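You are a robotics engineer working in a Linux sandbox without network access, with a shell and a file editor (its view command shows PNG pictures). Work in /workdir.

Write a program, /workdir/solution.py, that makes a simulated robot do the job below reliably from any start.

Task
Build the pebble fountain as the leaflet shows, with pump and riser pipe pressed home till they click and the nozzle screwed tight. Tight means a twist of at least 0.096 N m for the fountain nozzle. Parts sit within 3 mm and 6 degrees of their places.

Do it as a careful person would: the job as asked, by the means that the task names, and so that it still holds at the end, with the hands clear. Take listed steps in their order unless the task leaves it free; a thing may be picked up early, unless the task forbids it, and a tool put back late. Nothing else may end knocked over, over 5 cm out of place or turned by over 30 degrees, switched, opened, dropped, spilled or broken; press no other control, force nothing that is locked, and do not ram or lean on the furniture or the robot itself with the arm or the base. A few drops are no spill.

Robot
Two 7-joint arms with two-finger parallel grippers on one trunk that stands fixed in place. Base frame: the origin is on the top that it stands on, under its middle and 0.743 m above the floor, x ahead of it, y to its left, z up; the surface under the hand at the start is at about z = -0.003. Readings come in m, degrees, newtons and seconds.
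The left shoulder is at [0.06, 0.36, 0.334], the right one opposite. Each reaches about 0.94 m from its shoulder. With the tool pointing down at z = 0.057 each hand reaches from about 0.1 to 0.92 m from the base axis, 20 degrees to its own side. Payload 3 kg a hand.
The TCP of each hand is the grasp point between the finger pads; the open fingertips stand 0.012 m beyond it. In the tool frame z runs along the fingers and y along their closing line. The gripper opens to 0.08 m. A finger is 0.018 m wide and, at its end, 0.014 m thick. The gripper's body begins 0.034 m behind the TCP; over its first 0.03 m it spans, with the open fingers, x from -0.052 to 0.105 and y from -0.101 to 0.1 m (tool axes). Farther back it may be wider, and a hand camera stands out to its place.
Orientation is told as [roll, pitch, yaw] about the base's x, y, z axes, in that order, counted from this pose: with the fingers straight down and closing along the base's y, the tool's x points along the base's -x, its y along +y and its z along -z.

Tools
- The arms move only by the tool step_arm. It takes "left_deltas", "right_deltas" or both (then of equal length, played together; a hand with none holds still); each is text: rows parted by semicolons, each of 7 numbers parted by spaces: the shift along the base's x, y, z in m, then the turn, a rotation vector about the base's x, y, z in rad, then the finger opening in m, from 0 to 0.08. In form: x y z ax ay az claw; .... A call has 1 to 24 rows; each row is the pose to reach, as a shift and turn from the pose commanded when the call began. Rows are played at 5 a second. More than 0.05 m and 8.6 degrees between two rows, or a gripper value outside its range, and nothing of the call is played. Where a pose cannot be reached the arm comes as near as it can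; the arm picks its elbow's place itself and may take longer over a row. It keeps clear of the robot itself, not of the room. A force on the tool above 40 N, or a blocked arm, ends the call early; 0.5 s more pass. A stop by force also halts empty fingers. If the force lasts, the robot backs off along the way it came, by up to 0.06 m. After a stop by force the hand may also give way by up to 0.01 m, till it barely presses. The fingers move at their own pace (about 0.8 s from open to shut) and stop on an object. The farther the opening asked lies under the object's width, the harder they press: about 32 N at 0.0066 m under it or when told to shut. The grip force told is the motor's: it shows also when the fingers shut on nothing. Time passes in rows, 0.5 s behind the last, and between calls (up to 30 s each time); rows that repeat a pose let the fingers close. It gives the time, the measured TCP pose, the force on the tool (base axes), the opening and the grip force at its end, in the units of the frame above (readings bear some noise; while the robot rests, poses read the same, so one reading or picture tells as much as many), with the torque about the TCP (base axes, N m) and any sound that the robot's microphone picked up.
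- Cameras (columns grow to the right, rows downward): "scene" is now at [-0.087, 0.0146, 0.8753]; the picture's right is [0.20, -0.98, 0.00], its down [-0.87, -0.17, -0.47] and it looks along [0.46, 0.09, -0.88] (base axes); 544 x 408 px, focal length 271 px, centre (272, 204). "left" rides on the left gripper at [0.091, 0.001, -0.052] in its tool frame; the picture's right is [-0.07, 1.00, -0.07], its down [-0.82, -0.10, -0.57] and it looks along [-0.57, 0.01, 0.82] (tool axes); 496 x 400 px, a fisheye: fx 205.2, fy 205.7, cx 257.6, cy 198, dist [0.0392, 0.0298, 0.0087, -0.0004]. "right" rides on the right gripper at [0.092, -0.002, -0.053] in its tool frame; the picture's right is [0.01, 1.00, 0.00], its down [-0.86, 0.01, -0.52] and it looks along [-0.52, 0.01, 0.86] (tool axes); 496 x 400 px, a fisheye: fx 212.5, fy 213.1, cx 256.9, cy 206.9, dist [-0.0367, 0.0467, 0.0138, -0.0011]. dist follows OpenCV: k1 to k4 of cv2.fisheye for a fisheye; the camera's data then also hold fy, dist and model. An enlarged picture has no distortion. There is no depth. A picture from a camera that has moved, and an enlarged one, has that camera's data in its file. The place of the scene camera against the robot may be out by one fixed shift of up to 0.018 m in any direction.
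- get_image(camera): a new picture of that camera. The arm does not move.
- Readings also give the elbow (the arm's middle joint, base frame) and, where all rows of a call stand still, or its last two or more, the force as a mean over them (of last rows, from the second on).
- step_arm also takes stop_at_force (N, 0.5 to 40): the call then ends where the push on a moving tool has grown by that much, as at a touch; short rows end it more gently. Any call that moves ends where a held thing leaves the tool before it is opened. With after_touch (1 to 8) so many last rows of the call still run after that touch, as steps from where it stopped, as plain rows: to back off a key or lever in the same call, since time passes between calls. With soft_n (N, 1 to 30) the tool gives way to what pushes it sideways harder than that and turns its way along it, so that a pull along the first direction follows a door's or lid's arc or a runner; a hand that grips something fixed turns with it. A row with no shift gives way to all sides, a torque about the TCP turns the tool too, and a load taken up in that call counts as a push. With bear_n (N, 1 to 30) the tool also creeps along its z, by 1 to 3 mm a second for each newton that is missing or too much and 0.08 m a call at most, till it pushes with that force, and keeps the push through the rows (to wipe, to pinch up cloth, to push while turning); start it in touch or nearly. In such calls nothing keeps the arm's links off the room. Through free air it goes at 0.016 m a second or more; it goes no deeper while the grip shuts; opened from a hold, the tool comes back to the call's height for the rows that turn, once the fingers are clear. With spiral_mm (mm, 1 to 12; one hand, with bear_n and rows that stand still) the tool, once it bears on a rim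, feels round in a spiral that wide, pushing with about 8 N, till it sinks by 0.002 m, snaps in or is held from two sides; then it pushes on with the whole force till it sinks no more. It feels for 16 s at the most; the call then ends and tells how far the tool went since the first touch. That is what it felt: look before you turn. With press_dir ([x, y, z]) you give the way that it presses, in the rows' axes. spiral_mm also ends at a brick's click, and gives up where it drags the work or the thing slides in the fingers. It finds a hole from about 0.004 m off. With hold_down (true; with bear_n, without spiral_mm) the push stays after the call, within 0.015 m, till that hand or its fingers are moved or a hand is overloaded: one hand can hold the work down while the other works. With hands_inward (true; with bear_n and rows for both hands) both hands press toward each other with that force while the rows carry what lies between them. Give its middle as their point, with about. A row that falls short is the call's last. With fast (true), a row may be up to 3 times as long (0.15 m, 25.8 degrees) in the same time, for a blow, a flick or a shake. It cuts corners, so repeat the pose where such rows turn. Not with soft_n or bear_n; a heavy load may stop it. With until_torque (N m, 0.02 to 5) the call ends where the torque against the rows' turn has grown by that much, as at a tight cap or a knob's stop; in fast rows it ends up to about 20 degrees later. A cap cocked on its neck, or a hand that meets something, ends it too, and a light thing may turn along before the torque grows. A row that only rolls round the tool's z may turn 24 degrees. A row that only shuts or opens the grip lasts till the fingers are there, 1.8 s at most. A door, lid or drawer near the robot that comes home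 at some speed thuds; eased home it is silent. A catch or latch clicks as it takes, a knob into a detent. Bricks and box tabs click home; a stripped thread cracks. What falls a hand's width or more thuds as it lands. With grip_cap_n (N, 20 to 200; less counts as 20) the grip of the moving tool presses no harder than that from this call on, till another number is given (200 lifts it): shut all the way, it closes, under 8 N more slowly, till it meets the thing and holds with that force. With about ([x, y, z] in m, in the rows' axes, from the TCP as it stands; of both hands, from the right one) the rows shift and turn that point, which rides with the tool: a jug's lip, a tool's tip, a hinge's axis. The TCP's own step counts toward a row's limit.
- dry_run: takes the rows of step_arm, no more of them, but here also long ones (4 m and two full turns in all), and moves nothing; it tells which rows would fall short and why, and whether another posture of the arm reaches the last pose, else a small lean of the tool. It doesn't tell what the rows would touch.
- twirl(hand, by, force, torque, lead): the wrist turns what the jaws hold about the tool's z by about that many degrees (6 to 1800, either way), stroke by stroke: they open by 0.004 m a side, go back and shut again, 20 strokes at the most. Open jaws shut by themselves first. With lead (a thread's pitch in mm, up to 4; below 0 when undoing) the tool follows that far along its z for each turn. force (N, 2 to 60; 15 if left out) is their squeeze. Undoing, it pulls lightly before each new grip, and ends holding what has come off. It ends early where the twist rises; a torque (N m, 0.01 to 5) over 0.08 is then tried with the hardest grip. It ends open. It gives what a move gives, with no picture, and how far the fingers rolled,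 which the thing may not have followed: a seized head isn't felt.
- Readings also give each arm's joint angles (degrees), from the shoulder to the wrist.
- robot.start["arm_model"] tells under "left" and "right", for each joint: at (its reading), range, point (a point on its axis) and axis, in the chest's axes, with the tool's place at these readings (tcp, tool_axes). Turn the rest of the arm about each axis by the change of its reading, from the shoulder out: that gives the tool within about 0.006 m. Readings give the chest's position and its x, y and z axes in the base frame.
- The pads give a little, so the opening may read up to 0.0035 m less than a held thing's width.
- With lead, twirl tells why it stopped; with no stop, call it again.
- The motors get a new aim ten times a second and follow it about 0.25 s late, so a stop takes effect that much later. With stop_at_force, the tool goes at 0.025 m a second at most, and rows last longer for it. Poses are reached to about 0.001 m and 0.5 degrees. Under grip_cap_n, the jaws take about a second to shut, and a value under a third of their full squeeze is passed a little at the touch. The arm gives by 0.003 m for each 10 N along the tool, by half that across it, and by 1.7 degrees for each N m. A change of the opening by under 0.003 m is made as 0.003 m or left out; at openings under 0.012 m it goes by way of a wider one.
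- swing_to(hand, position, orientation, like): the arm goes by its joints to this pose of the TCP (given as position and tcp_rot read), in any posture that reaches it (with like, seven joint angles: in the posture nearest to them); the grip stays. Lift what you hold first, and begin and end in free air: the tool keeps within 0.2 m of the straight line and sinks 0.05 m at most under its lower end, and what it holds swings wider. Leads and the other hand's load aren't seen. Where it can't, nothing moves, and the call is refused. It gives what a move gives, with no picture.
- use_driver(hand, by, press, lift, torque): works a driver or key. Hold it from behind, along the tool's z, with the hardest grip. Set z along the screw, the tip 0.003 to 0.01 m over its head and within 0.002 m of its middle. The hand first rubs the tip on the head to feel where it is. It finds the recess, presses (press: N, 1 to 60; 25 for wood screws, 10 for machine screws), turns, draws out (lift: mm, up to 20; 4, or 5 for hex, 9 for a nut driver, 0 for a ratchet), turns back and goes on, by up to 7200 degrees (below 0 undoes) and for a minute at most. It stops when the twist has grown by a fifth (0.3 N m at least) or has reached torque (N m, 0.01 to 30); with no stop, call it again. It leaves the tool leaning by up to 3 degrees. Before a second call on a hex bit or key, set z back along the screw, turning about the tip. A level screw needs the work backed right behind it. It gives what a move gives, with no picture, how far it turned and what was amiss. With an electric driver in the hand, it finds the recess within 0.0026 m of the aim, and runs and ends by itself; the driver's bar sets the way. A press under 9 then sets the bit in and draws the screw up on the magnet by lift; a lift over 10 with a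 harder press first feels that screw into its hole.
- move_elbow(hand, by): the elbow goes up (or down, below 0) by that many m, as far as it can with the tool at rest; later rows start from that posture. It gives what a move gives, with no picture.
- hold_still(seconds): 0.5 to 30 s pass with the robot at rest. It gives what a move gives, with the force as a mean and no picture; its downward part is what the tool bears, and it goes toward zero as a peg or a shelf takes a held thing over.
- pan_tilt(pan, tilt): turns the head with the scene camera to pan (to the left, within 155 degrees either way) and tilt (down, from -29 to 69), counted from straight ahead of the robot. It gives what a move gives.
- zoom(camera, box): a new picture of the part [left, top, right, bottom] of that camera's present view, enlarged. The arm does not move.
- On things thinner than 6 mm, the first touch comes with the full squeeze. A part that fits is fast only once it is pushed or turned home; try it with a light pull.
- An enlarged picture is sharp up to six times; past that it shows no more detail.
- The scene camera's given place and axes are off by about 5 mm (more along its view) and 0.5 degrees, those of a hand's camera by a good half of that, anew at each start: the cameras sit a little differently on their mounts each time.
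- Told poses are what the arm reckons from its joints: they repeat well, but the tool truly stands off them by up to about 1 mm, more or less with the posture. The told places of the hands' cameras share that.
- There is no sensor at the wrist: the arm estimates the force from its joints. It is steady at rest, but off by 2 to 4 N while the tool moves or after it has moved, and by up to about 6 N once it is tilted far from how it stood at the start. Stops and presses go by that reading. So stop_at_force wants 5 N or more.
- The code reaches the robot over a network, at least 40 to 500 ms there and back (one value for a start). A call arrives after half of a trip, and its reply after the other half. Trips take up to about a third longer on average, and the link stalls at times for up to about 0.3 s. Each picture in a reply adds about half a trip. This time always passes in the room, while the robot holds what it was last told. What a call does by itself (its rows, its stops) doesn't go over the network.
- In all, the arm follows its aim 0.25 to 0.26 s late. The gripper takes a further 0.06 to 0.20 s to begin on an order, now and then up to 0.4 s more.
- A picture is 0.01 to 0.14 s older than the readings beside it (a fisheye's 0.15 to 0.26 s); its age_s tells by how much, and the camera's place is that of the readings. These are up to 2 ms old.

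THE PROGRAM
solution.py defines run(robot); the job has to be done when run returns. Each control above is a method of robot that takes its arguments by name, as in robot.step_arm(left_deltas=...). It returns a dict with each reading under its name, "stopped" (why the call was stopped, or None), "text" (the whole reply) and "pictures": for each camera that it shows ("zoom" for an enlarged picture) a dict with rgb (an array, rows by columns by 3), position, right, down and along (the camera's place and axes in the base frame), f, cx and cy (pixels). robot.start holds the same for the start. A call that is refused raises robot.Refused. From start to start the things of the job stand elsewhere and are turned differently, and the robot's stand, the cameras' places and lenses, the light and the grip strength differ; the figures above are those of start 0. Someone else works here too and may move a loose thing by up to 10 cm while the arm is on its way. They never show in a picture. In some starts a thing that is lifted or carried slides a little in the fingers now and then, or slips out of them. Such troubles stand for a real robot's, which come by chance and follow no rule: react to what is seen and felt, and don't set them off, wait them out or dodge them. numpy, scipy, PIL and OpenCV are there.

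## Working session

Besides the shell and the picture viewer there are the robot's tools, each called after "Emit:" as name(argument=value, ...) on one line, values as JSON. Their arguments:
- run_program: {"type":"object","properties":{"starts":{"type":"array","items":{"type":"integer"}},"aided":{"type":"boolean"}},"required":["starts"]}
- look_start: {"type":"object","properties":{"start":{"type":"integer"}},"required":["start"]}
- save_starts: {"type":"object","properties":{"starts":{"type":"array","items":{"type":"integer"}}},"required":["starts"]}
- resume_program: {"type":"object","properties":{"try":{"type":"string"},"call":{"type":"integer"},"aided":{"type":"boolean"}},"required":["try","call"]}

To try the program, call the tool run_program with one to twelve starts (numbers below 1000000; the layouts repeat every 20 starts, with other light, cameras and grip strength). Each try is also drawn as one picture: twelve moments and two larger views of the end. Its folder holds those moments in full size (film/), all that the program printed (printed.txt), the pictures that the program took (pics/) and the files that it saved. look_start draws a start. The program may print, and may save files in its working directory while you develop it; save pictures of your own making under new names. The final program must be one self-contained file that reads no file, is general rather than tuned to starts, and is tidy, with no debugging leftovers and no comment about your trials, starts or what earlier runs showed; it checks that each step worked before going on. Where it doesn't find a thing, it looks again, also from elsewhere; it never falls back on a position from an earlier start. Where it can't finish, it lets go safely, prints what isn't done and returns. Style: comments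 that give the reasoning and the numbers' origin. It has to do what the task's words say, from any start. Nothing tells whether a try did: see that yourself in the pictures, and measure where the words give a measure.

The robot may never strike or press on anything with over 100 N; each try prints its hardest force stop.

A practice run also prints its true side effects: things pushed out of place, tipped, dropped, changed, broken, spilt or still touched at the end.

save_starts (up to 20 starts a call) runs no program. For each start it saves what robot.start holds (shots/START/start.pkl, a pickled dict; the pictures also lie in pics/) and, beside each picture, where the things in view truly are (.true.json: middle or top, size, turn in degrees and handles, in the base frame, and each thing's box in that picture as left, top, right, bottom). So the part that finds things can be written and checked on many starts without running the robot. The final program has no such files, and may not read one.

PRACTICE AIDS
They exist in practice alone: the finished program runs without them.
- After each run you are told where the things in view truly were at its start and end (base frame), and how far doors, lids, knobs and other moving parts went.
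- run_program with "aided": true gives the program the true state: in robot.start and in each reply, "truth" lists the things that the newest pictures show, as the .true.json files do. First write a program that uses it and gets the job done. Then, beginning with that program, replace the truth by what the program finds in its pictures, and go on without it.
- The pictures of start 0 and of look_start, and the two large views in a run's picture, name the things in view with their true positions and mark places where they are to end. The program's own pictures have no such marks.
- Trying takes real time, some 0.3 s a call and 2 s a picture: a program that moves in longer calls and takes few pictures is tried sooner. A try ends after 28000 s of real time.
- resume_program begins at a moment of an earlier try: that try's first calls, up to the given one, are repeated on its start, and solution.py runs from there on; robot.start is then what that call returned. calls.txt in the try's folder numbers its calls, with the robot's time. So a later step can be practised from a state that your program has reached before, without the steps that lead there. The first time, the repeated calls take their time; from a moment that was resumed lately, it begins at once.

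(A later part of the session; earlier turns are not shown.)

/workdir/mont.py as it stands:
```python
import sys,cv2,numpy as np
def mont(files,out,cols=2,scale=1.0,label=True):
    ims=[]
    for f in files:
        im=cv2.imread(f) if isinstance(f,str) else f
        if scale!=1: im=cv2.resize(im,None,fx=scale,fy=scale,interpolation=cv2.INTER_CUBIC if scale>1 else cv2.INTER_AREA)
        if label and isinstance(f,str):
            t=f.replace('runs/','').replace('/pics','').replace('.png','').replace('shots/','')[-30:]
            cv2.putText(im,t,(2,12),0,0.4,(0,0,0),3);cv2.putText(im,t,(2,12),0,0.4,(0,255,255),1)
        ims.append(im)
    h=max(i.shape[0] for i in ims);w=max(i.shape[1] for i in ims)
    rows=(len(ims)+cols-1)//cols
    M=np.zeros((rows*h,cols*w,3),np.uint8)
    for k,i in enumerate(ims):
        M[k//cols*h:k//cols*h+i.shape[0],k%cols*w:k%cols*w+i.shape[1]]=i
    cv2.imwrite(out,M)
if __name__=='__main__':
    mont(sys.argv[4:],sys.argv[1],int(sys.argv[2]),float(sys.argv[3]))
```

View /workdir/tmp/a.png

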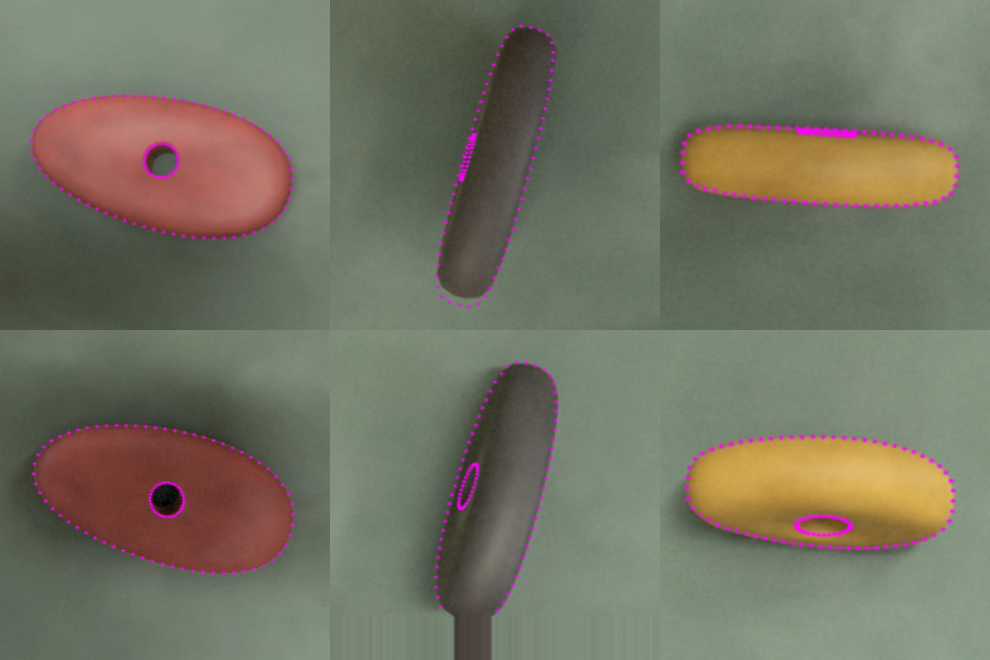

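```bash
cd /workdir && ls && wc -l src/* && cat tmp/x.py && cat lib.py
```

```text
base0.py
body.py
bodyfit.py
build.sh
cases.py
chk.py
dev.py
dims.py
e1.py
e2.py
e3.py
e4.py
e5.py
e6.py
ed.py
exp.sh
exp_common.py
fm.py
learn.py
learn2.py
lg.sh
lib.py
mont.py
opts.py
pics
py
runs
sc.py
shots
slips.py
solution.py
src
src.bak1
src.bak2
src.bak3
src.bak4
src.bak5
src.bak6
src.bak7
stand.py
start0
t1.py
t10.py
t11.py
t12.py
t13.py
t14.py
t15.py
t16.py
t2.py
t3.py
t4.py
t5.py
t6.py
t7.py
t8.py
t9.py
tips.py
tmp
truth.py
v.sh
vf.py
why.sh
   206 src/10_kin.py
   110 src/15_body.py
   103 src/20_cam.py
   185 src/30_fit.py
   113 src/40_parts.py
   405 src/50_find.py
   379 src/55_world.py
   410 src/60_plan.py
   214 src/70_arm.py
   667 src/80_job.py
  2792 total
exec(open('lib.py').read())
run='059_start172'
fs=sorted(glob.glob(f'runs/{run}/[st]*.pkl'),key=os.path.getmtime)
for f in fs:
    W,A=loadstate(f[5:-4]);print(f[-8:],len(W.loose),[(t.quality,t.place) for t in W.loose if t.kind is DECK])
ims=[]
for k,d in ((0,fs[0]),(1,[f for f in fs if '/t' in f][0])):
    W,A,P=restock(run,os.path.basename(d)[:-4],k)
    print([(P.index(t.pic),'%.2f'%t.quality,t.place[:2]) for t in W.all if t.kind is DECK])
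    deck=Thing(DECK,upright([.244,.393,W.table],-88),W.scale)
    for i,p in enumerate(P):
        if p.shows(deck.core()).mean()>.6:
            u=p.project(deck.place);r=int(pixels_per_mm(p,deck.place)*400);im=drawon(p,[]);im[p.bare]=im[p.bare]*[1,1,.4]
            ims.append(cv2.putText(cv2.resize(cv2.getRectSubPix(im,(r,r),tuple(u)),(220,220)),'%d:%d'%(k,i),(2,14),0,.5,(0,255,255)))
mont(ims,'tmp/a.png',5)
import glob,pickle,time,sys
for f in sorted(glob.glob('src/*.py')): exec(compile(open(f).read(),f,'exec'))
from mont import mont
LOG=open('/dev/null','w')
np.set_printoptions(suppress=True,precision=2,linewidth=200)
SURV=sorted(glob.glob('runs/02[78]_start*/survey.pkl'))
STARTS=[int(f[14:16]) for f in SURV]
def surv(s): return pickle.load(open([f for f in SURV if f'start{s}/' in f][0],'rb'))
def survpics(S):
    K={h:Kinematics(S['start'],h) for h in HANDS};out=[]
    for cam,key,d,L in S['pics']:
        sc=cubes(POST_BALLS[:-1])
        for h in HANDS:
            T,u,f=arm_balls(K[h],L[h+'_joint angles'])
            sc+=cubes(np.r_[u[0],f[0],stand_balls(K[h].shoulder)])+[T[0]@B for B in PALM+fingers(.08)]
        p=Picture(d,None,np.eye(4),sc,key!='zoom');p.camera=cam;out.append(p)
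    return out
def drawon(pic,things,gamma=.7,label=True):
    im=(255*(pic.rgb[:,:,::-1]/255.)**gamma).astype(np.uint8)
    for t in things:
        P,_=model_edges(t.kind.shape if hasattr(t,'kind') else t.shape,t.T,t.scale,pic)
        U=pic.project(P)[pic.shows(P)]
        for u in U: cv2.circle(im,tuple((u*16).round().astype(int)),14,(255,0,255),-1,cv2.LINE_AA,4)
        if len(U) and label and hasattr(t,'kind'): cv2.putText(im,'%s %.2f'%(t.kind.name[:3],t.quality),tuple(U.max(0).astype(int)),0,.4,(0,255,255),1)
    return im
NAMES={'fountain basin':BASIN,'filter cartridge':FILTER,'candle cup':CUP,'white pebble':WHITE,'grey pebble':GREY,'fountain deck':DECK,'black pebble':BLACK,'red pebble':RED,'tea light':LIGHT,'spacer ring':RING,'fountain pump':PUMP,'yellow pebble':YELLOW}
def markall(P,W):
    I=[i for i,p in enumerate(P) if p.whole]
    for a,b in zip(I,I[1:]+[len(P)]): W.mark_ground('x',P[a:b],True)
    return P
def trueworld(s):
    S=surv(s);P=survpics(S);tr=S['truth'][0]
    markall(P,World())
    W=World();W.basin=Thing(BASIN,upright([*tr['centre'][:2],tr['foot_top_z'][0]],tr['yaw']),tr['size'][0]/.251)
    W.basin.T=upright(W.basin.place,-90+wrap(yaw_of(W.basin.T)+90,180));W.line_up_scene(P[:9])
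    for p in P: p.remount(W.mounts[p.camera]);p.screens+=W.basin.boxes()
    return S,P,W
exec(open('learn.py').read())

KINDS={k.name:k for k in {s[0] for s in STEPS}}
class FakeArm:
    def __init__(s,start,h):
        s.hand=h;s.kinematics=Kinematics(start,h);s.stand=stand_balls(s.kinematics.shoulder);s.failures=[];s.trail=[];s.q=PARKED
        o=Kinematics(start,HANDS[h=='left']);T,u,f=arm_balls(o,PARKED)
        s.neighbour=np.r_[stand_balls(o.shoulder),u[0],f[0],hand_balls(T,NO_LOAD)[0]]
def loadworld(s):
    D=pickle.load(open(f'tmp/w{s}.pkl','rb'));W=World();W.basin=Thing(BASIN,D['basin'],D['scale']);W.board=Thing(BOARD,D['board'],W.scale);W.clutter=D['clutter'];W.bare=D.get('bare')
    W.loose=[Thing(KINDS[n],T,W.scale,q) for n,T,q in D['loose']]
    W.leaflets=[Thing(LEAFLET,*l) for l in D.get('leaflets',[])]
    return W,[FakeArm(D['start'],h) for h in HANDS]
def mapimg(pl):
    h=np.clip((pl.heights-pl.world.table)/.35,0,1)**.5
    return cv2.applyColorMap(np.uint8(255*h),cv2.COLORMAP_TURBO)[::-1,::-1][50:620,100:1000]

def loadfit(f):
    D=pickle.load(open(f,'rb'));P=[]
    for d in D['pics']:
        p=Picture.__new__(Picture);p.__dict__.update(d);p.rgb=cv2.imdecode(p.rgb,1);p.remount(p.mount);P.append(p)
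        if d.get('tone') is not None: p.tints,p.bare=against(tones(p),d['tone'],MAT_SPREAD)
    return D,P

KINDS.update({k.name:k for k in (BASIN,BOARD,LEAFLET)})
def unplain(d): return d and Thing(KINDS[d[0].rstrip('01')],*d[1:])
def loadstate(pat):
    "pat like 040*71/t716"
    D=pickle.load(open(glob.glob(f'runs/{pat}.pkl')[0],'rb'));W=World();W.__dict__.update(D['world'])
    for k,v in D['one'].items(): setattr(W,k,unplain(v))
    for k,v in D['many'].items(): setattr(W,k,[unplain(x) for x in v])
    A=[FakeArm(D['start'],h) for h in HANDS]
    for a,d in zip(A,D['arms']): a.tool,a.opening,a.q,a.held=*d[:3],unplain(d[3])
    return W,A
import json,os
def loadpics(run,lo,hi,W):
    "survey pictures of a run, from its pics folder"
    D=pickle.load(open(glob.glob(f'runs/{run}/s*.pkl')[0],'rb'));st=D['start'];A=[FakeArm(st,h) for h in HANDS];out=[];br={}
    for h in HANDS:
        tool=pose(st[h+'_position'],Rotation.from_euler('xyz',st[h+'_tcp_rot'],degrees=True).as_matrix()@FINGERS_DOWN);br[h]=Picture(st['pictures'][h],tool@SIGHT).bracket
    for f in sorted(glob.glob(f'runs/{run}/pics/*.png'),key=lambda f:int(os.path.basename(f).split('_')[0])):
        n,key=os.path.basename(f)[:-4].split('_')
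        if key!='zoom': cam=key
        if not lo<=int(n)<=hi: continue
        d=json.load(open(f[:-3]+'json'));d['rgb']=cv2.imread(f)[:,:,::-1];car=None if cam=='scene' else Picture(d).T@inverse(br[cam])
        sc=cubes(POST_BALLS[:-1])
        for a in A:
            T,u,fo=arm_balls(a.kinematics,PARKED);sc+=cubes(a.stand)
            sc+=[car@inverse(SIGHT)@B for B in PALM+fingers(.08)] if a.hand==cam else cubes(np.r_[u[0],fo[0]])+[T[0]@B for B in PALM+fingers(.08)]
        p=Picture(d,car,W.mounts[cam],sc,key!='zoom');p.n=n
        out.append(p)
    return markall(out,W)
def moves(W,A,seat,parts):
    J=Job.__new__(Job);J.world,J.arms,J.calibrated=W,A,True;t=time.time();m=J.plan(seat,parts)
    return m and '%s %s lean %.0f cost %.0f %.0fs'%('fit' if m.goal is seat else 'drag' if m.dragged else 'stage' if m.goal else 'right',m.take.arm.hand,180-tilt_of(m.take.tool),m.cost,time.time()-t)
def surveys(run):
    W,A=loadstate(run+"/s%d"%min(int(os.path.basename(f)[1:-4]) for f in glob.glob(f"runs/{run}/s*.pkl")))
    ns=[n for n,f in sorted((int(os.path.basename(f).split('_')[0]),f) for f in glob.glob(f'runs/{run}/pics/*.png')) if 'scene' in f][2:]
    def pics(k):
        P=loadpics(run,ns[k],ns[k]+34,W);i=9
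        while i+1<len(P) and P[i].whole and not P[i+1].whole and P[i].eye[2]>.45 and P[i].dist is not None: i+=2
        return P[:i]
    return W,pics,len(ns)
def crop(p,t,size=200,things=None):
    u=p.project(t.place);r=int(pixels_per_mm(p,t.place)*230)
    return cv2.resize(cv2.getRectSubPix(drawon(p,things or [t],label=False),(r,r),tuple(u)),(size,size))
def resurvey(run,u):
    "state of dump u<call>, and the survey that followed it"
    W,A=loadstate(f'{run}/u{u}');D=pickle.load(open(f'runs/{run}/u{u}.pkl','rb'));W.lost={KINDS[n]:v for n,v in D['lost'].items()};W.tints={KINDS[n]:np.float32(v) for n,v in D['tints'].items()}
    calls=[int(l.split()[0].strip(':.')) for l in open(f'runs/{run}/calls.txt') if 'pan_tilt' in l]
    ns=[n for n,f in sorted((int(os.path.basename(f).split('_')[0]),f) for f in glob.glob(f'runs/{run}/pics/*_scene.png'))][1:]
    s0=min(int(os.path.basename(f)[1:-4]) for f in glob.glob(f"runs/{run}/s*.pkl"))
    def pics(n):
        P=loadpics(run,n,n+34,W);i=9
        while i+1<len(P) and P[i].whole and not P[i+1].whole and P[i].eye[2]>.45 and P[i].dist is not None: i+=2
        return P[:i]
    W.first_parts=loadstate(f'{run}/s{s0}')[0].loose;W.first_pictures=pics(ns[sum(c<s0 for c in calls)-1]);P=pics(ns[sum(c<=u for c in calls)])
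    W.take_stock(P)
    for p in P: p.screens=p.robot+W.fountain()
    return W,A,P
def restock(run,dump,k):
    "survey k of a run, replayed in the state of a dump"
    W0,pics,n=surveys(run);W,A=loadstate(f'{run}/{dump}');D=pickle.load(open(f'runs/{run}/{dump}.pkl','rb'))
    W.lost={KINDS[n]:v for n,v in D['lost'].items()};W.tints={KINDS[n]:list(np.float32(v)) for n,v in (D['tints'] or {}).items()}
    if k: W.first_parts=W0.loose;W.first_pictures=pics(0)
    P=pics(k);W.take_stock(P);return W,A,P
```

```bash
cd /workdir && cat src/55_world.py
```

```text
# ---------------------------------------------------------------- what is where

# Qualities of sightings. Chance matches reach about 0.3, so anything under SURE needs a close look.
LEAST_QUALITY, SURE, JUST_MOVED, CLOSE_UP = 0.15, 0.35, 0.5, 1.0
TALLEST = 0.32  # m: the leaflets stand higher than anything else on the table


def best_of(things):
    return max(things, key=lambda thing: thing.quality, default=None)


def grouped(sightings):
    """The sightings of each thing, best first."""
    groups = []
    for thing in sorted(sightings, key=lambda thing: -thing.quality):
        group = next((group for group in groups if thing.clashes(group[0])), None)
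        if group:
            group.append(thing)
        elif thing.quality > LEAST_QUALITY:
            groups.append([thing])
    return groups


def among(thing, others):
    return any(other.kind is thing.kind and other.clashes(thing) for other in others)


def share_out(sightings, kinds, mistaken):
    """Give each entry of `kinds` the thing that, over all pictures, looks most like it."""
    alike = [Thing(kind, thing.T, thing.scale, 0.7 * thing.quality)
             for thing in sightings for kind in LOOK_ALIKES.get(thing.kind, [])]
    groups = grouped(thing for thing in sightings + alike if thing.kind in kinds and not among(thing, mistaken))
    merits = np.zeros((len(groups), len(kinds)))
    for row, group in zip(merits, groups):
        row[:] = [sum(thing.quality**2 for thing in group if thing.kind is kind) for kind in kinds]
        row *= group[0].quality**2 / row.max()
    return [best_of(thing for thing in groups[i] if thing.kind is kinds[j])
            for i, j in zip(*optimize.linear_sum_assignment(-merits)) if merits[i, j] > LEAST_QUALITY**2]


def level_of(thing, height=None):
    """The corners of a flat thing's top, or of the level at some height (mm) in it."""
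    x, y, top = thing.kind.solids[0].max(0)
    return apply(thing.T, rectangle(x, y, height or top) * thing.scale / 1000)


def spots_on(level):
    return np.linspace(np.linspace(level[0], level[1], 20), np.linspace(level[3], level[2], 20), 10).reshape(-1, 3)


def tints_at(spots, pictures):
    """The tints at those of some spots that the pictures show."""
    return np.concatenate([p.sample(p.project(spots)[None], p.tints)[0][p.shows(spots)] for p in pictures])


def searches_on(level, pictures):
    """Searches for what stands on a plain, level surface."""
    for picture in pictures:
        tints = tints_at(spots_on(level), [picture])
        if len(tints) > 20:
            plain = picture.silhouette([level]) & against(picture.tints, np.median(tints, 0), WOOD_SPREAD)[1]
            # Its own narrow sides are ground, too.
            sides = disc(2.5 * pixels_per_mm(picture, level.mean(0)))
            bare = cv2.morphologyEx(np.uint8(picture.bare | plain), cv2.MORPH_CLOSE, sides)
            yield Search(picture, bare > 0, level[0, 2], level)


def lowest_view(picture, cells, clear, size):
    """For each cell, the least height at which the picture looks past it at `clear` pixels."""
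    # Half a cell is taken off, so that thin rods cannot slip between the cells.
    clear = cv2.erode(np.uint8(clear), disc(5 * size)) > 0
    heights = np.full(len(cells), TALLEST, np.float32)
    for level in np.arange(0, TALLEST, COARSE):
        cut = np.flatnonzero(heights > level)
        cut = cut[picture.marked(cells[cut] + level * UP, clear)]
        heights[cut[picture.shows(cells[cut] + level * UP, picture.robot)]] = level
    return heights


class World:
    """What the program knows of the table, the cameras and the state of the build."""

    def __init__(self):
        self.mounts = {camera: np.eye(4) for camera in HANDS + ("scene",)}
        self.mat = {}  # its tone, for each camera
        self.tints = {}  # samples, for each kind
        self.basin = self.board = self.clutter = self.bare = None
        self.loose, self.leaflets, self.first_pictures, self.first_parts = [], [], [], []
        self.mistaken = []  # sightings that a close look did not bear out
        self.hemmed_in = []  # places of parts that seem out of reach, where more views may clear the map
        self.lost = {}  # for each kind of which a part has fallen, where that happened
        self.done = self.checked = 0  # how many parts have been put in, and how many steps are finished

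    @property
    def table(self):
        return self.basin.place[2] if self.basin else 0.0  # the robot stands on the table's level

    @property
    def scale(self):
        return self.basin.scale

    def seated(self, step):
        """The part of a step where it belongs."""
        kind, x, z, yaw = step
        return Thing(kind, self.basin.T @ upright(np.array([x, 0, z]) * self.scale / 1000, yaw), self.scale)

    def built(self):
        return [self.seated(step) for step in STEPS[:self.done]]

    def walls(self):
        return [self.basin.T @ pose(rotation=self.scale * np.eye(3)) @ B for B in WALLS]

    def fountain(self):
        """Boxes round what stands of it."""
        return self.walls() + [B for thing in self.built() for B in thing.boxes()]

    def fitted(self, kind):
        return next(thing for thing in self.built() if thing.kind is kind)

    def take_back(self):
        """The last part is not in after all."""
        self.done -= 1
        self.lost[STEPS[self.done][0]] = self.basin.place

    def things(self):
        return [thing for thing in (self.basin, self.board, *self.built(), *self.loose) if thing]

    def mark_ground(self, camera, pictures, anew=False):
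        """Mark the mat in a whole picture and in enlarged parts of it, which have a colour cast of their own."""
        whole, cells = pictures[0], map_cells(COARSE, self.table).reshape(-1, 3)
        if anew or camera not in self.mat:
            self.mat[camera] = mat_tone(whole, self.table, self.mat.get(camera))
        whole.tints, whole.bare = against(tones(whole), self.mat[camera], MAT_SPREAD)
        for picture in pictures[1:]:
            image, common = tones(picture), cells[picture.holds(picture.project(cells))]
            near, far = (p.sample(p.project(common)[None], x)[0] for p, x in ((picture, image), (whole, whole.tints)))
            on_mat = whole.marked(common, whole.bare)
            tone = np.median(near[on_mat] if on_mat.sum() > 50 else near - far, 0)
            picture.tints, picture.bare = against(image, tone, MAT_SPREAD)
        return pictures

    def spot_basin(self, pictures, scales):
        """The best sighting of the basin, the same way round as before.

        At first its x axis is taken to the robot's right, as the leaflet shows it to a reader."""
        seen = best_of(thing for picture in pictures
                       for thing in Search(picture, picture.bare, self.table).sightings(BASIN, scales))
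        if seen is None or seen.quality < LEAST_QUALITY:
            raise Trouble("the basin is not to be seen")
        before = yaw_of(self.basin.T) if self.basin else -90
        return seen.at(upright(seen.place, before + wrap(yaw_of(seen.T) - before, 180)))

    def reconcile(self, hand, fits):
        """Set the aim of a hand's camera so that its views of the basin agree; returns the basin as they show it."""
        mount = self.mounts[hand]

        def unpack(x):
            return Thing(BASIN, upright(x[:3] / 1000, x[3]), x[4]), nudged(mount, np.r_[0, 0, 0, x[5:], 0])

        def misses(x):
            """In units of what an arm is out by from one posture to the next: 1 mm and a quarter of a degree."""
            basin, aimed = unpack(x)
            for fit in fits:
                carrier, eye = fit.pictures[0].carrier, fit.pictures[0].eye
                seen = pose(eye + (fit.T[:3, 3] - eye) * basin.scale / fit.scale, fit.T[:3, :3])
                miss = inverse(basin.T) @ carrier @ aimed @ inverse(carrier @ mount) @ seen
                yield from np.r_[1000 * miss[:3, 3], 4 * np.degrees(rotvec(miss[:3, :3]))]

        guess = np.r_[1000 * fits[0].T[:3, 3], yaw_of(fits[0].T), 1, 0, 0]
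        best = optimize.least_squares(lambda x: list(misses(x)), guess)
        print('  in cal', best.x, '%.3f' % best.x[4], 1000 * mount[:3, 3], '%.1f' % abs(best.fun).max(), file=LOG)  #DEV
        if len(fits) < 3 or min(fit.support for fit in fits) < 0.6 or abs(best.fun).max() > 4:
            raise Trouble("the views of the basin do not agree")
        basin, self.mounts[hand] = unpack(best.x)
        return basin

    def line_up_scene(self, pictures):
        """Correct the scene camera's place by the basin, which the hands have measured."""
        whole = pictures[0]
        seen = self.spot_basin([whole], self.scale * np.array([0.97, 1, 1.03]))
        eye = self.basin.place + (whole.eye - seen.place) * self.scale / seen.scale
        for picture in pictures:
            picture.remount(pose(apply(inverse(whole.carrier), eye)))
        Fit(BASIN.shape + BAYS, pictures, self.basin.T, self.scale, doubt(mount=(10, 0.3, 0.3)))
        self.mounts["scene"] = whole.mount

    def follow_basin(self, seen, pictures):
        """Take up a new place of the basin if it has been moved. A sighting may be out by the width of its rim."""
        if seen.quality > SURE and not np.allclose(seen.T, self.basin.T, atol=[0.03] * 3 + [0.006]):
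            guesses = [self.basin.T, seen.T] + [seen.T @ pose(by) for by in circle(0.007, 0, 4)]
            T = best_fit(BASIN, pictures, guesses, self.scale, doubt(across=5, yaw=2), 5).T
            if not np.allclose(T, self.basin.T, atol=[0.01] * 3 + [0.002]):
                self.basin.T = T

    def take_stock(self, pictures):
        """Find everything anew in the pictures of a survey, of which the first is the head's."""
        wholes = [picture for picture in pictures if picture.whole]
        self.follow_basin(self.spot_basin(wholes, [self.scale]), pictures)
        unscreened = list(map(copy, pictures))
        close = [picture for picture in unscreened if not picture.whole]
        for picture in pictures:
            picture.screens = picture.screens + [B for thing in [self.basin] + self.built() for B in thing.boxes()]
        self.find_leaflets(pictures)
        kinds = [step[0] for step in STEPS[self.done:]]
        found = self.weighed(self.find_parts(kinds, pictures), close)
        known = [thing for thing in self.loose if not thing.fallen]
        self.loose = share_out(found, kinds, self.mistaken)
        for thing in self.loose:
            thing.fallen = thing.kind in self.lost and not among(thing, known)
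            if thing.quality > SURE and not self.first_pictures:
                self.learn_tints(thing, close)
        if not self.first_pictures:
            self.first_pictures, self.first_parts = unscreened, list(map(copy, self.loose))
        self.map_clutter(wholes)

    def learn_tints(self, thing, pictures):
        """Keep a part's tints, to know it by in any pose if it should fall."""
        for picture in pictures:
            if picture.shows(thing.core()).all():
                tints = picture.tints[picture.silhouette(thing.solids()) & ~picture.bare]
                self.tints.setdefault(thing.kind, []).extend(tints[::1 + len(tints) // 1000])

    def blob_views(self, part, pictures, things):
        """Each picture with its patches of the part's colour, leaving out those that are known things."""
        known = [solid for thing in things if thing.quality > SURE and not thing.fallen and thing.kind is not DECK
                 for solid in thing.solids()]
        return [(picture, blobs(part, self.tints[part.kind], picture, known)) for picture in pictures if not picture.whole]

    def leads(self, kind, pictures):
        """Where a fallen part may be: at patches of its colour that are new, or where its shape was seen."""
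        seen = [thing for thing in self.loose if thing.kind is kind and thing.fallen]
        if kind is PIPE:
            return share_out([self.fallen_pipe(pictures)] + seen, [PIPE], self.mistaken)
        if kind not in self.tints:
            return seen
        part = Thing(kind, np.eye(4), self.scale, LEAST_QUALITY, fallen=True)
        now = self.blob_views(part, pictures, self.loose + self.built())
        cells = (map_cells(0.006, self.table)[:, :, None] + np.arange(0.008, 0.22, 0.012)[:, None] * UP).reshape(-1, 3)
        reach = np.median(kind.halves) / 1000 + 0.004
        propped = cKDTree(skin(self.fountain(), 0.006)).query(cells, distance_upper_bound=reach)[0] < reach
        cells = cells[(cells[:, 2] < self.table + 0.035) | propped]
        cells = cells[np.argsort(-blob_votes(now, cells, occlusion=False))[:5000]]
        then = self.blob_views(part, self.first_pictures, self.first_parts)
        scores, leads = blob_votes(now, cells, occlusion=True) - blob_votes(then, cells, occlusion=True), []
        while len(leads) < 3 and scores.max() > 0.05:
            leads.append(part.posed(cells[scores.argmax()], np.eye(3)))
            leads[-1].score = scores.max()  #DEV
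            scores[np.hypot(*(cells - leads[-1].place).T[:2]) < 0.02 + kind.radius / 1000] = 0
        return leads[:1] + [thing for thing in seen if not any(map(thing.overlaps, leads[:1]))] + leads[1:]

    def levels_near(self, point, margin=0.03):
        """The heights of the surfaces on which something could rest about there, the highest last."""
        tops = [level_of(thing) for thing in self.things() if thing.kind in (BOARD, DECK)]
        covered = any(thing.kind is DECK for thing in self.built())
        tops.append(level_of(self.basin, None if covered else BASIN_FLOOR))
        return [self.table] + sorted(top[0, 2] for top in tops if cv2.pointPolygonTest(
            np.float32(1000 * top[:, :2]), tuple(1000 * point[:2]), True) > -1000 * margin)

    def close_up(self, part, pictures):
        """A fallen part as close pictures show it."""
        if part.kind is PIPE:
            return traced(part, pictures)
        steps = np.linspace(-0.03, 0.03, 25)
        cells = part.middle + np.array(list(product(steps, steps, 2 * steps)))
        cells = cells[cells[:, 2] > self.table]
        votes = blob_votes(self.blob_views(part, pictures, self.loose + self.built()), cells, occlusion=True)
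        middle = cells[votes >= 0.93 * votes.max()].mean(0)
        return pose_of(part, middle, self.levels_near(part.middle), self.tints[part.kind], pictures)

    def recover(self, part):
        """Take a fallen part into the stock, in place of what it had been taken for."""
        def ousted(thing):
            if thing.kind is part.kind:
                return thing.fallen or thing.clashes(part)
            return thing.quality < SURE and thing.clashes(part)

        self.loose = [thing for thing in self.loose if not ousted(thing)] + [part]
        part.quality = CLOSE_UP
        return part

    def fallen_pipe(self, pictures):
        """A pipe that has fallen may lean on things at any slope, or have landed on its foot anywhere."""
        middle, axis, quality = copper_rod(pictures, self.first_pictures, self.table)
        print('  in rod %.2f' % quality, middle, axis, file=LOG)  #DEV
        foot = [*middle[:2], self.levels_near(middle, 0)[-1]]
        pipe = Thing(PIPE, upright(foot), self.scale, quality, fallen=True)
        return pipe.posed(middle, between(UP, axis)) if abs(axis[2]) < 0.94 else pipe

    def weighed(self, sightings, pictures):
        """What was not counted to the kit at first is less likely ours if it lay there then, or lies far off."""
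        earlier = [picture for picture in self.first_pictures if not picture.whole]
        for thing in sightings:
            if self.first_parts and thing.quality > LEAST_QUALITY and not any(map(thing.clashes, self.first_parts)):
                then, now = (tints_at(thing.core(), some) for some in (earlier, pictures))
                old = len(then) and len(now) and np.linalg.norm((now.mean(0) - then.mean(0)) / WOOD_SPREAD) < 1
                if old or all(np.linalg.norm(thing.place - part.place) > 0.25 for part in self.first_parts):
                    thing.quality *= 0.6
        return sightings

    def find_board(self, searches, pictures):
        """Other kits have such boards as well; ours is the one with the pipe on it."""
        found = []
        for board, *_ in grouped(thing for search in searches for thing in search.sightings(BOARD, [self.scale]))[:3]:
            board.T = best_fit(BOARD, pictures, [board.T], self.scale, doubt(5, yaw=3), 6).T
            pipes = [pipe.quality for search in searches_on(level_of(board), pictures)
                     for pipe in search.sightings(PIPE, [self.scale])]
            board.quality += 2 * max(pipes, default=0) + bool(self.board and self.board.overlaps(board))
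            found.append(board)
        if not found:
            raise Trouble("the board that holds the pipe is not to be seen")
        self.board = best_of(found)

    def find_leaflets(self, pictures):
        self.leaflets = []
        for T, scale in islice(Search(pictures[0], pictures[0].bare, self.table).leaflets(), 2):
            fit = Fit(LEAFLET.shape, pictures, T, scale, doubt(across=10, yaw=3, size=3), 10)
            in_view = pictures[0].shows(model_edges(LEAFLET.shape, fit.T, fit.scale, pictures[0])[0]).mean()
            self.debug = getattr(self, 'debug', []) + [round(fit.support * in_view, 2)]  #DEV
            if fit.support * in_view > (0.65 if self.leaflets else 0.45):  # a second one is mostly hidden
                self.leaflets.append(Thing(LEAFLET, fit.T, fit.scale))

    def find_parts(self, kinds, pictures):
        """Sightings of parts that lie free on the mat or on the board."""
        on_mat = [Search(picture, picture.bare, self.table) for picture in pictures]
        close = [picture for picture in pictures if not picture.whole]
        self.find_board(on_mat, close)
        on_board = list(searches_on(level_of(self.board), close))
        found = []
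        for kind in dict.fromkeys(kinds):
            for search in on_mat + on_board:
                if kind is DECK or not search.picture.whole:
                    found += [thing for thing in search.sightings(kind, [self.scale])
                              if thing.overlaps(self.board) == (search in on_board) and not thing.overlaps(self.basin)]
        self.all = found  #DEV
        return found

    def map_clutter(self, pictures):
        """Whatever is not known counts as tall, until a picture shows ground or a known thing behind it."""
        cells = map_cells(COARSE, self.table).reshape(-1, 3)
        known = [solid for thing in self.things() if thing.quality > SURE for solid in thing.solids()]
        wood = self.board and np.median(tints_at(spots_on(level_of(self.board)), pictures), 0)
        over_mat, over_wood = [], []
        for picture in pictures:
            size = pixels_per_mm(picture, picture.eye * [1, 1, 0])
            clear = picture.bare | picture.silhouette(known, 2 + 9 * size)
            over_mat.append(lowest_view(picture, cells, clear, size))
            if self.board:
                lightness = cv2.morphologyEx(picture.tints[..., 2], cv2.MORPH_GRADIENT, disc(1))
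                flat = (np.linalg.norm((picture.tints - wood) / WOOD_SPREAD, axis=2) < 1) & (lightness < 0.15)
                flat = cv2.dilate(cv2.erode(np.uint8(flat), disc(8 * size)), disc(2 + 12 * size)) > 0
                over_wood.append(lowest_view(picture, cells, clear | flat, size))
        heights = np.min(over_mat, 0)
        if over_wood:  # plain wood in two pictures is a board, with at most some small parts on it
            heights = np.minimum(heights, np.maximum(np.sort(over_wood, 0)[1], 0.02))
        bare = np.any([picture.marked(cells, picture.bare) & picture.shows(cells) for picture in pictures], 0)
        self.clutter, self.bare = (x.reshape(map_cells(COARSE, 0).shape[:2]) for x in (heights, bare))

    def surroundings(self):
        """Heights above the table on the coarse map: the clutter, and the wall along the mat's far edge."""
        cells = map_cells(COARSE, 0)[..., :2]
        patches = ndimage.label(ndimage.binary_opening(self.bare, iterations=2))[0]
        near = patches[(patches > 0) & (abs(cells[..., 0] - 0.25) < 0.2)]
        mat = cv2.approxPolyDP(cv2.convexHull(np.float32(cells[np.isin(patches, near)])), COARSE, True)[:, 0]
        normals = (np.roll(mat, -1, 0) - mat)[:, ::-1] * [1, -1]
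        ahead = unit(normals[np.argmax(normals[:, 0])])
        axes = np.array([ahead, ahead[::-1] * [-1, 1]]).T
        beyond, before = cells @ axes - (mat @ axes).max(0), (mat @ axes).min(0) - cells @ axes
        heights = self.clutter.copy()
        # Nothing stands on the table's rim, in the gap beside it or on the robot's side of it.
        heights[(before[..., 0] > -0.03) | (beyond[..., 0] > -0.01) | (abs(before[..., 1] - 0.02) < 0.06)] = 0
        for x, y, radius in ROBOT_FEET:
            heights[np.linalg.norm(cells - [x, y], axis=2) < radius] = 0
        for leaflet in self.leaflets:  # their shape is known better than the map has it
            x, y, _ = np.moveaxis(apply(inverse(leaflet.T), map_cells(COARSE, 0)), 2, 0)
            heights[(x > -0.03) & (abs(y) < 0.03 + LEAFLET_FACE[0, 1] * leaflet.scale / 1000)] = 0
        heights[beyond[..., 0] > 0.005] = 9
        return heights
```

```bash
cd /workdir && sed -i 's/    if k: W.first_parts=W0.loose;W.first_pictures=pics(0)/    W.first_parts,W.first_pictures=(W0.loose,pics(0)) if k else ([],[])/' lib.py && rm -f tmp/a.png && timeout 550 ./py tmp/x.py
```

```text
/s87.pkl 18 []
s124.pkl 17 []
s181.pkl 16 []
t205.pkl 15 []
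s260.pkl 16 []
s339.pkl 15 []
s373.pkl 14 []
t373.pkl 14 []
[(6, '0.14', array([ 0.67, -0.26])), (11, '0.07', array([0.17, 0.03])), (11, '0.15', array([ 0.65, -0.26])), (13, '0.15', array([0.54, 0.73])), (15, '0.08', array([-0.,  0.])), (15, '0.13', array([0.21, 1.09])), (16, '0.20', array([0.24, 0.44]))]
[(6, '0.10', array([ 0.66, -0.26])), (9, '0.08', array([-0.01, -0.  ])), (15, '0.09', array([0.54, 0.73]))]
```

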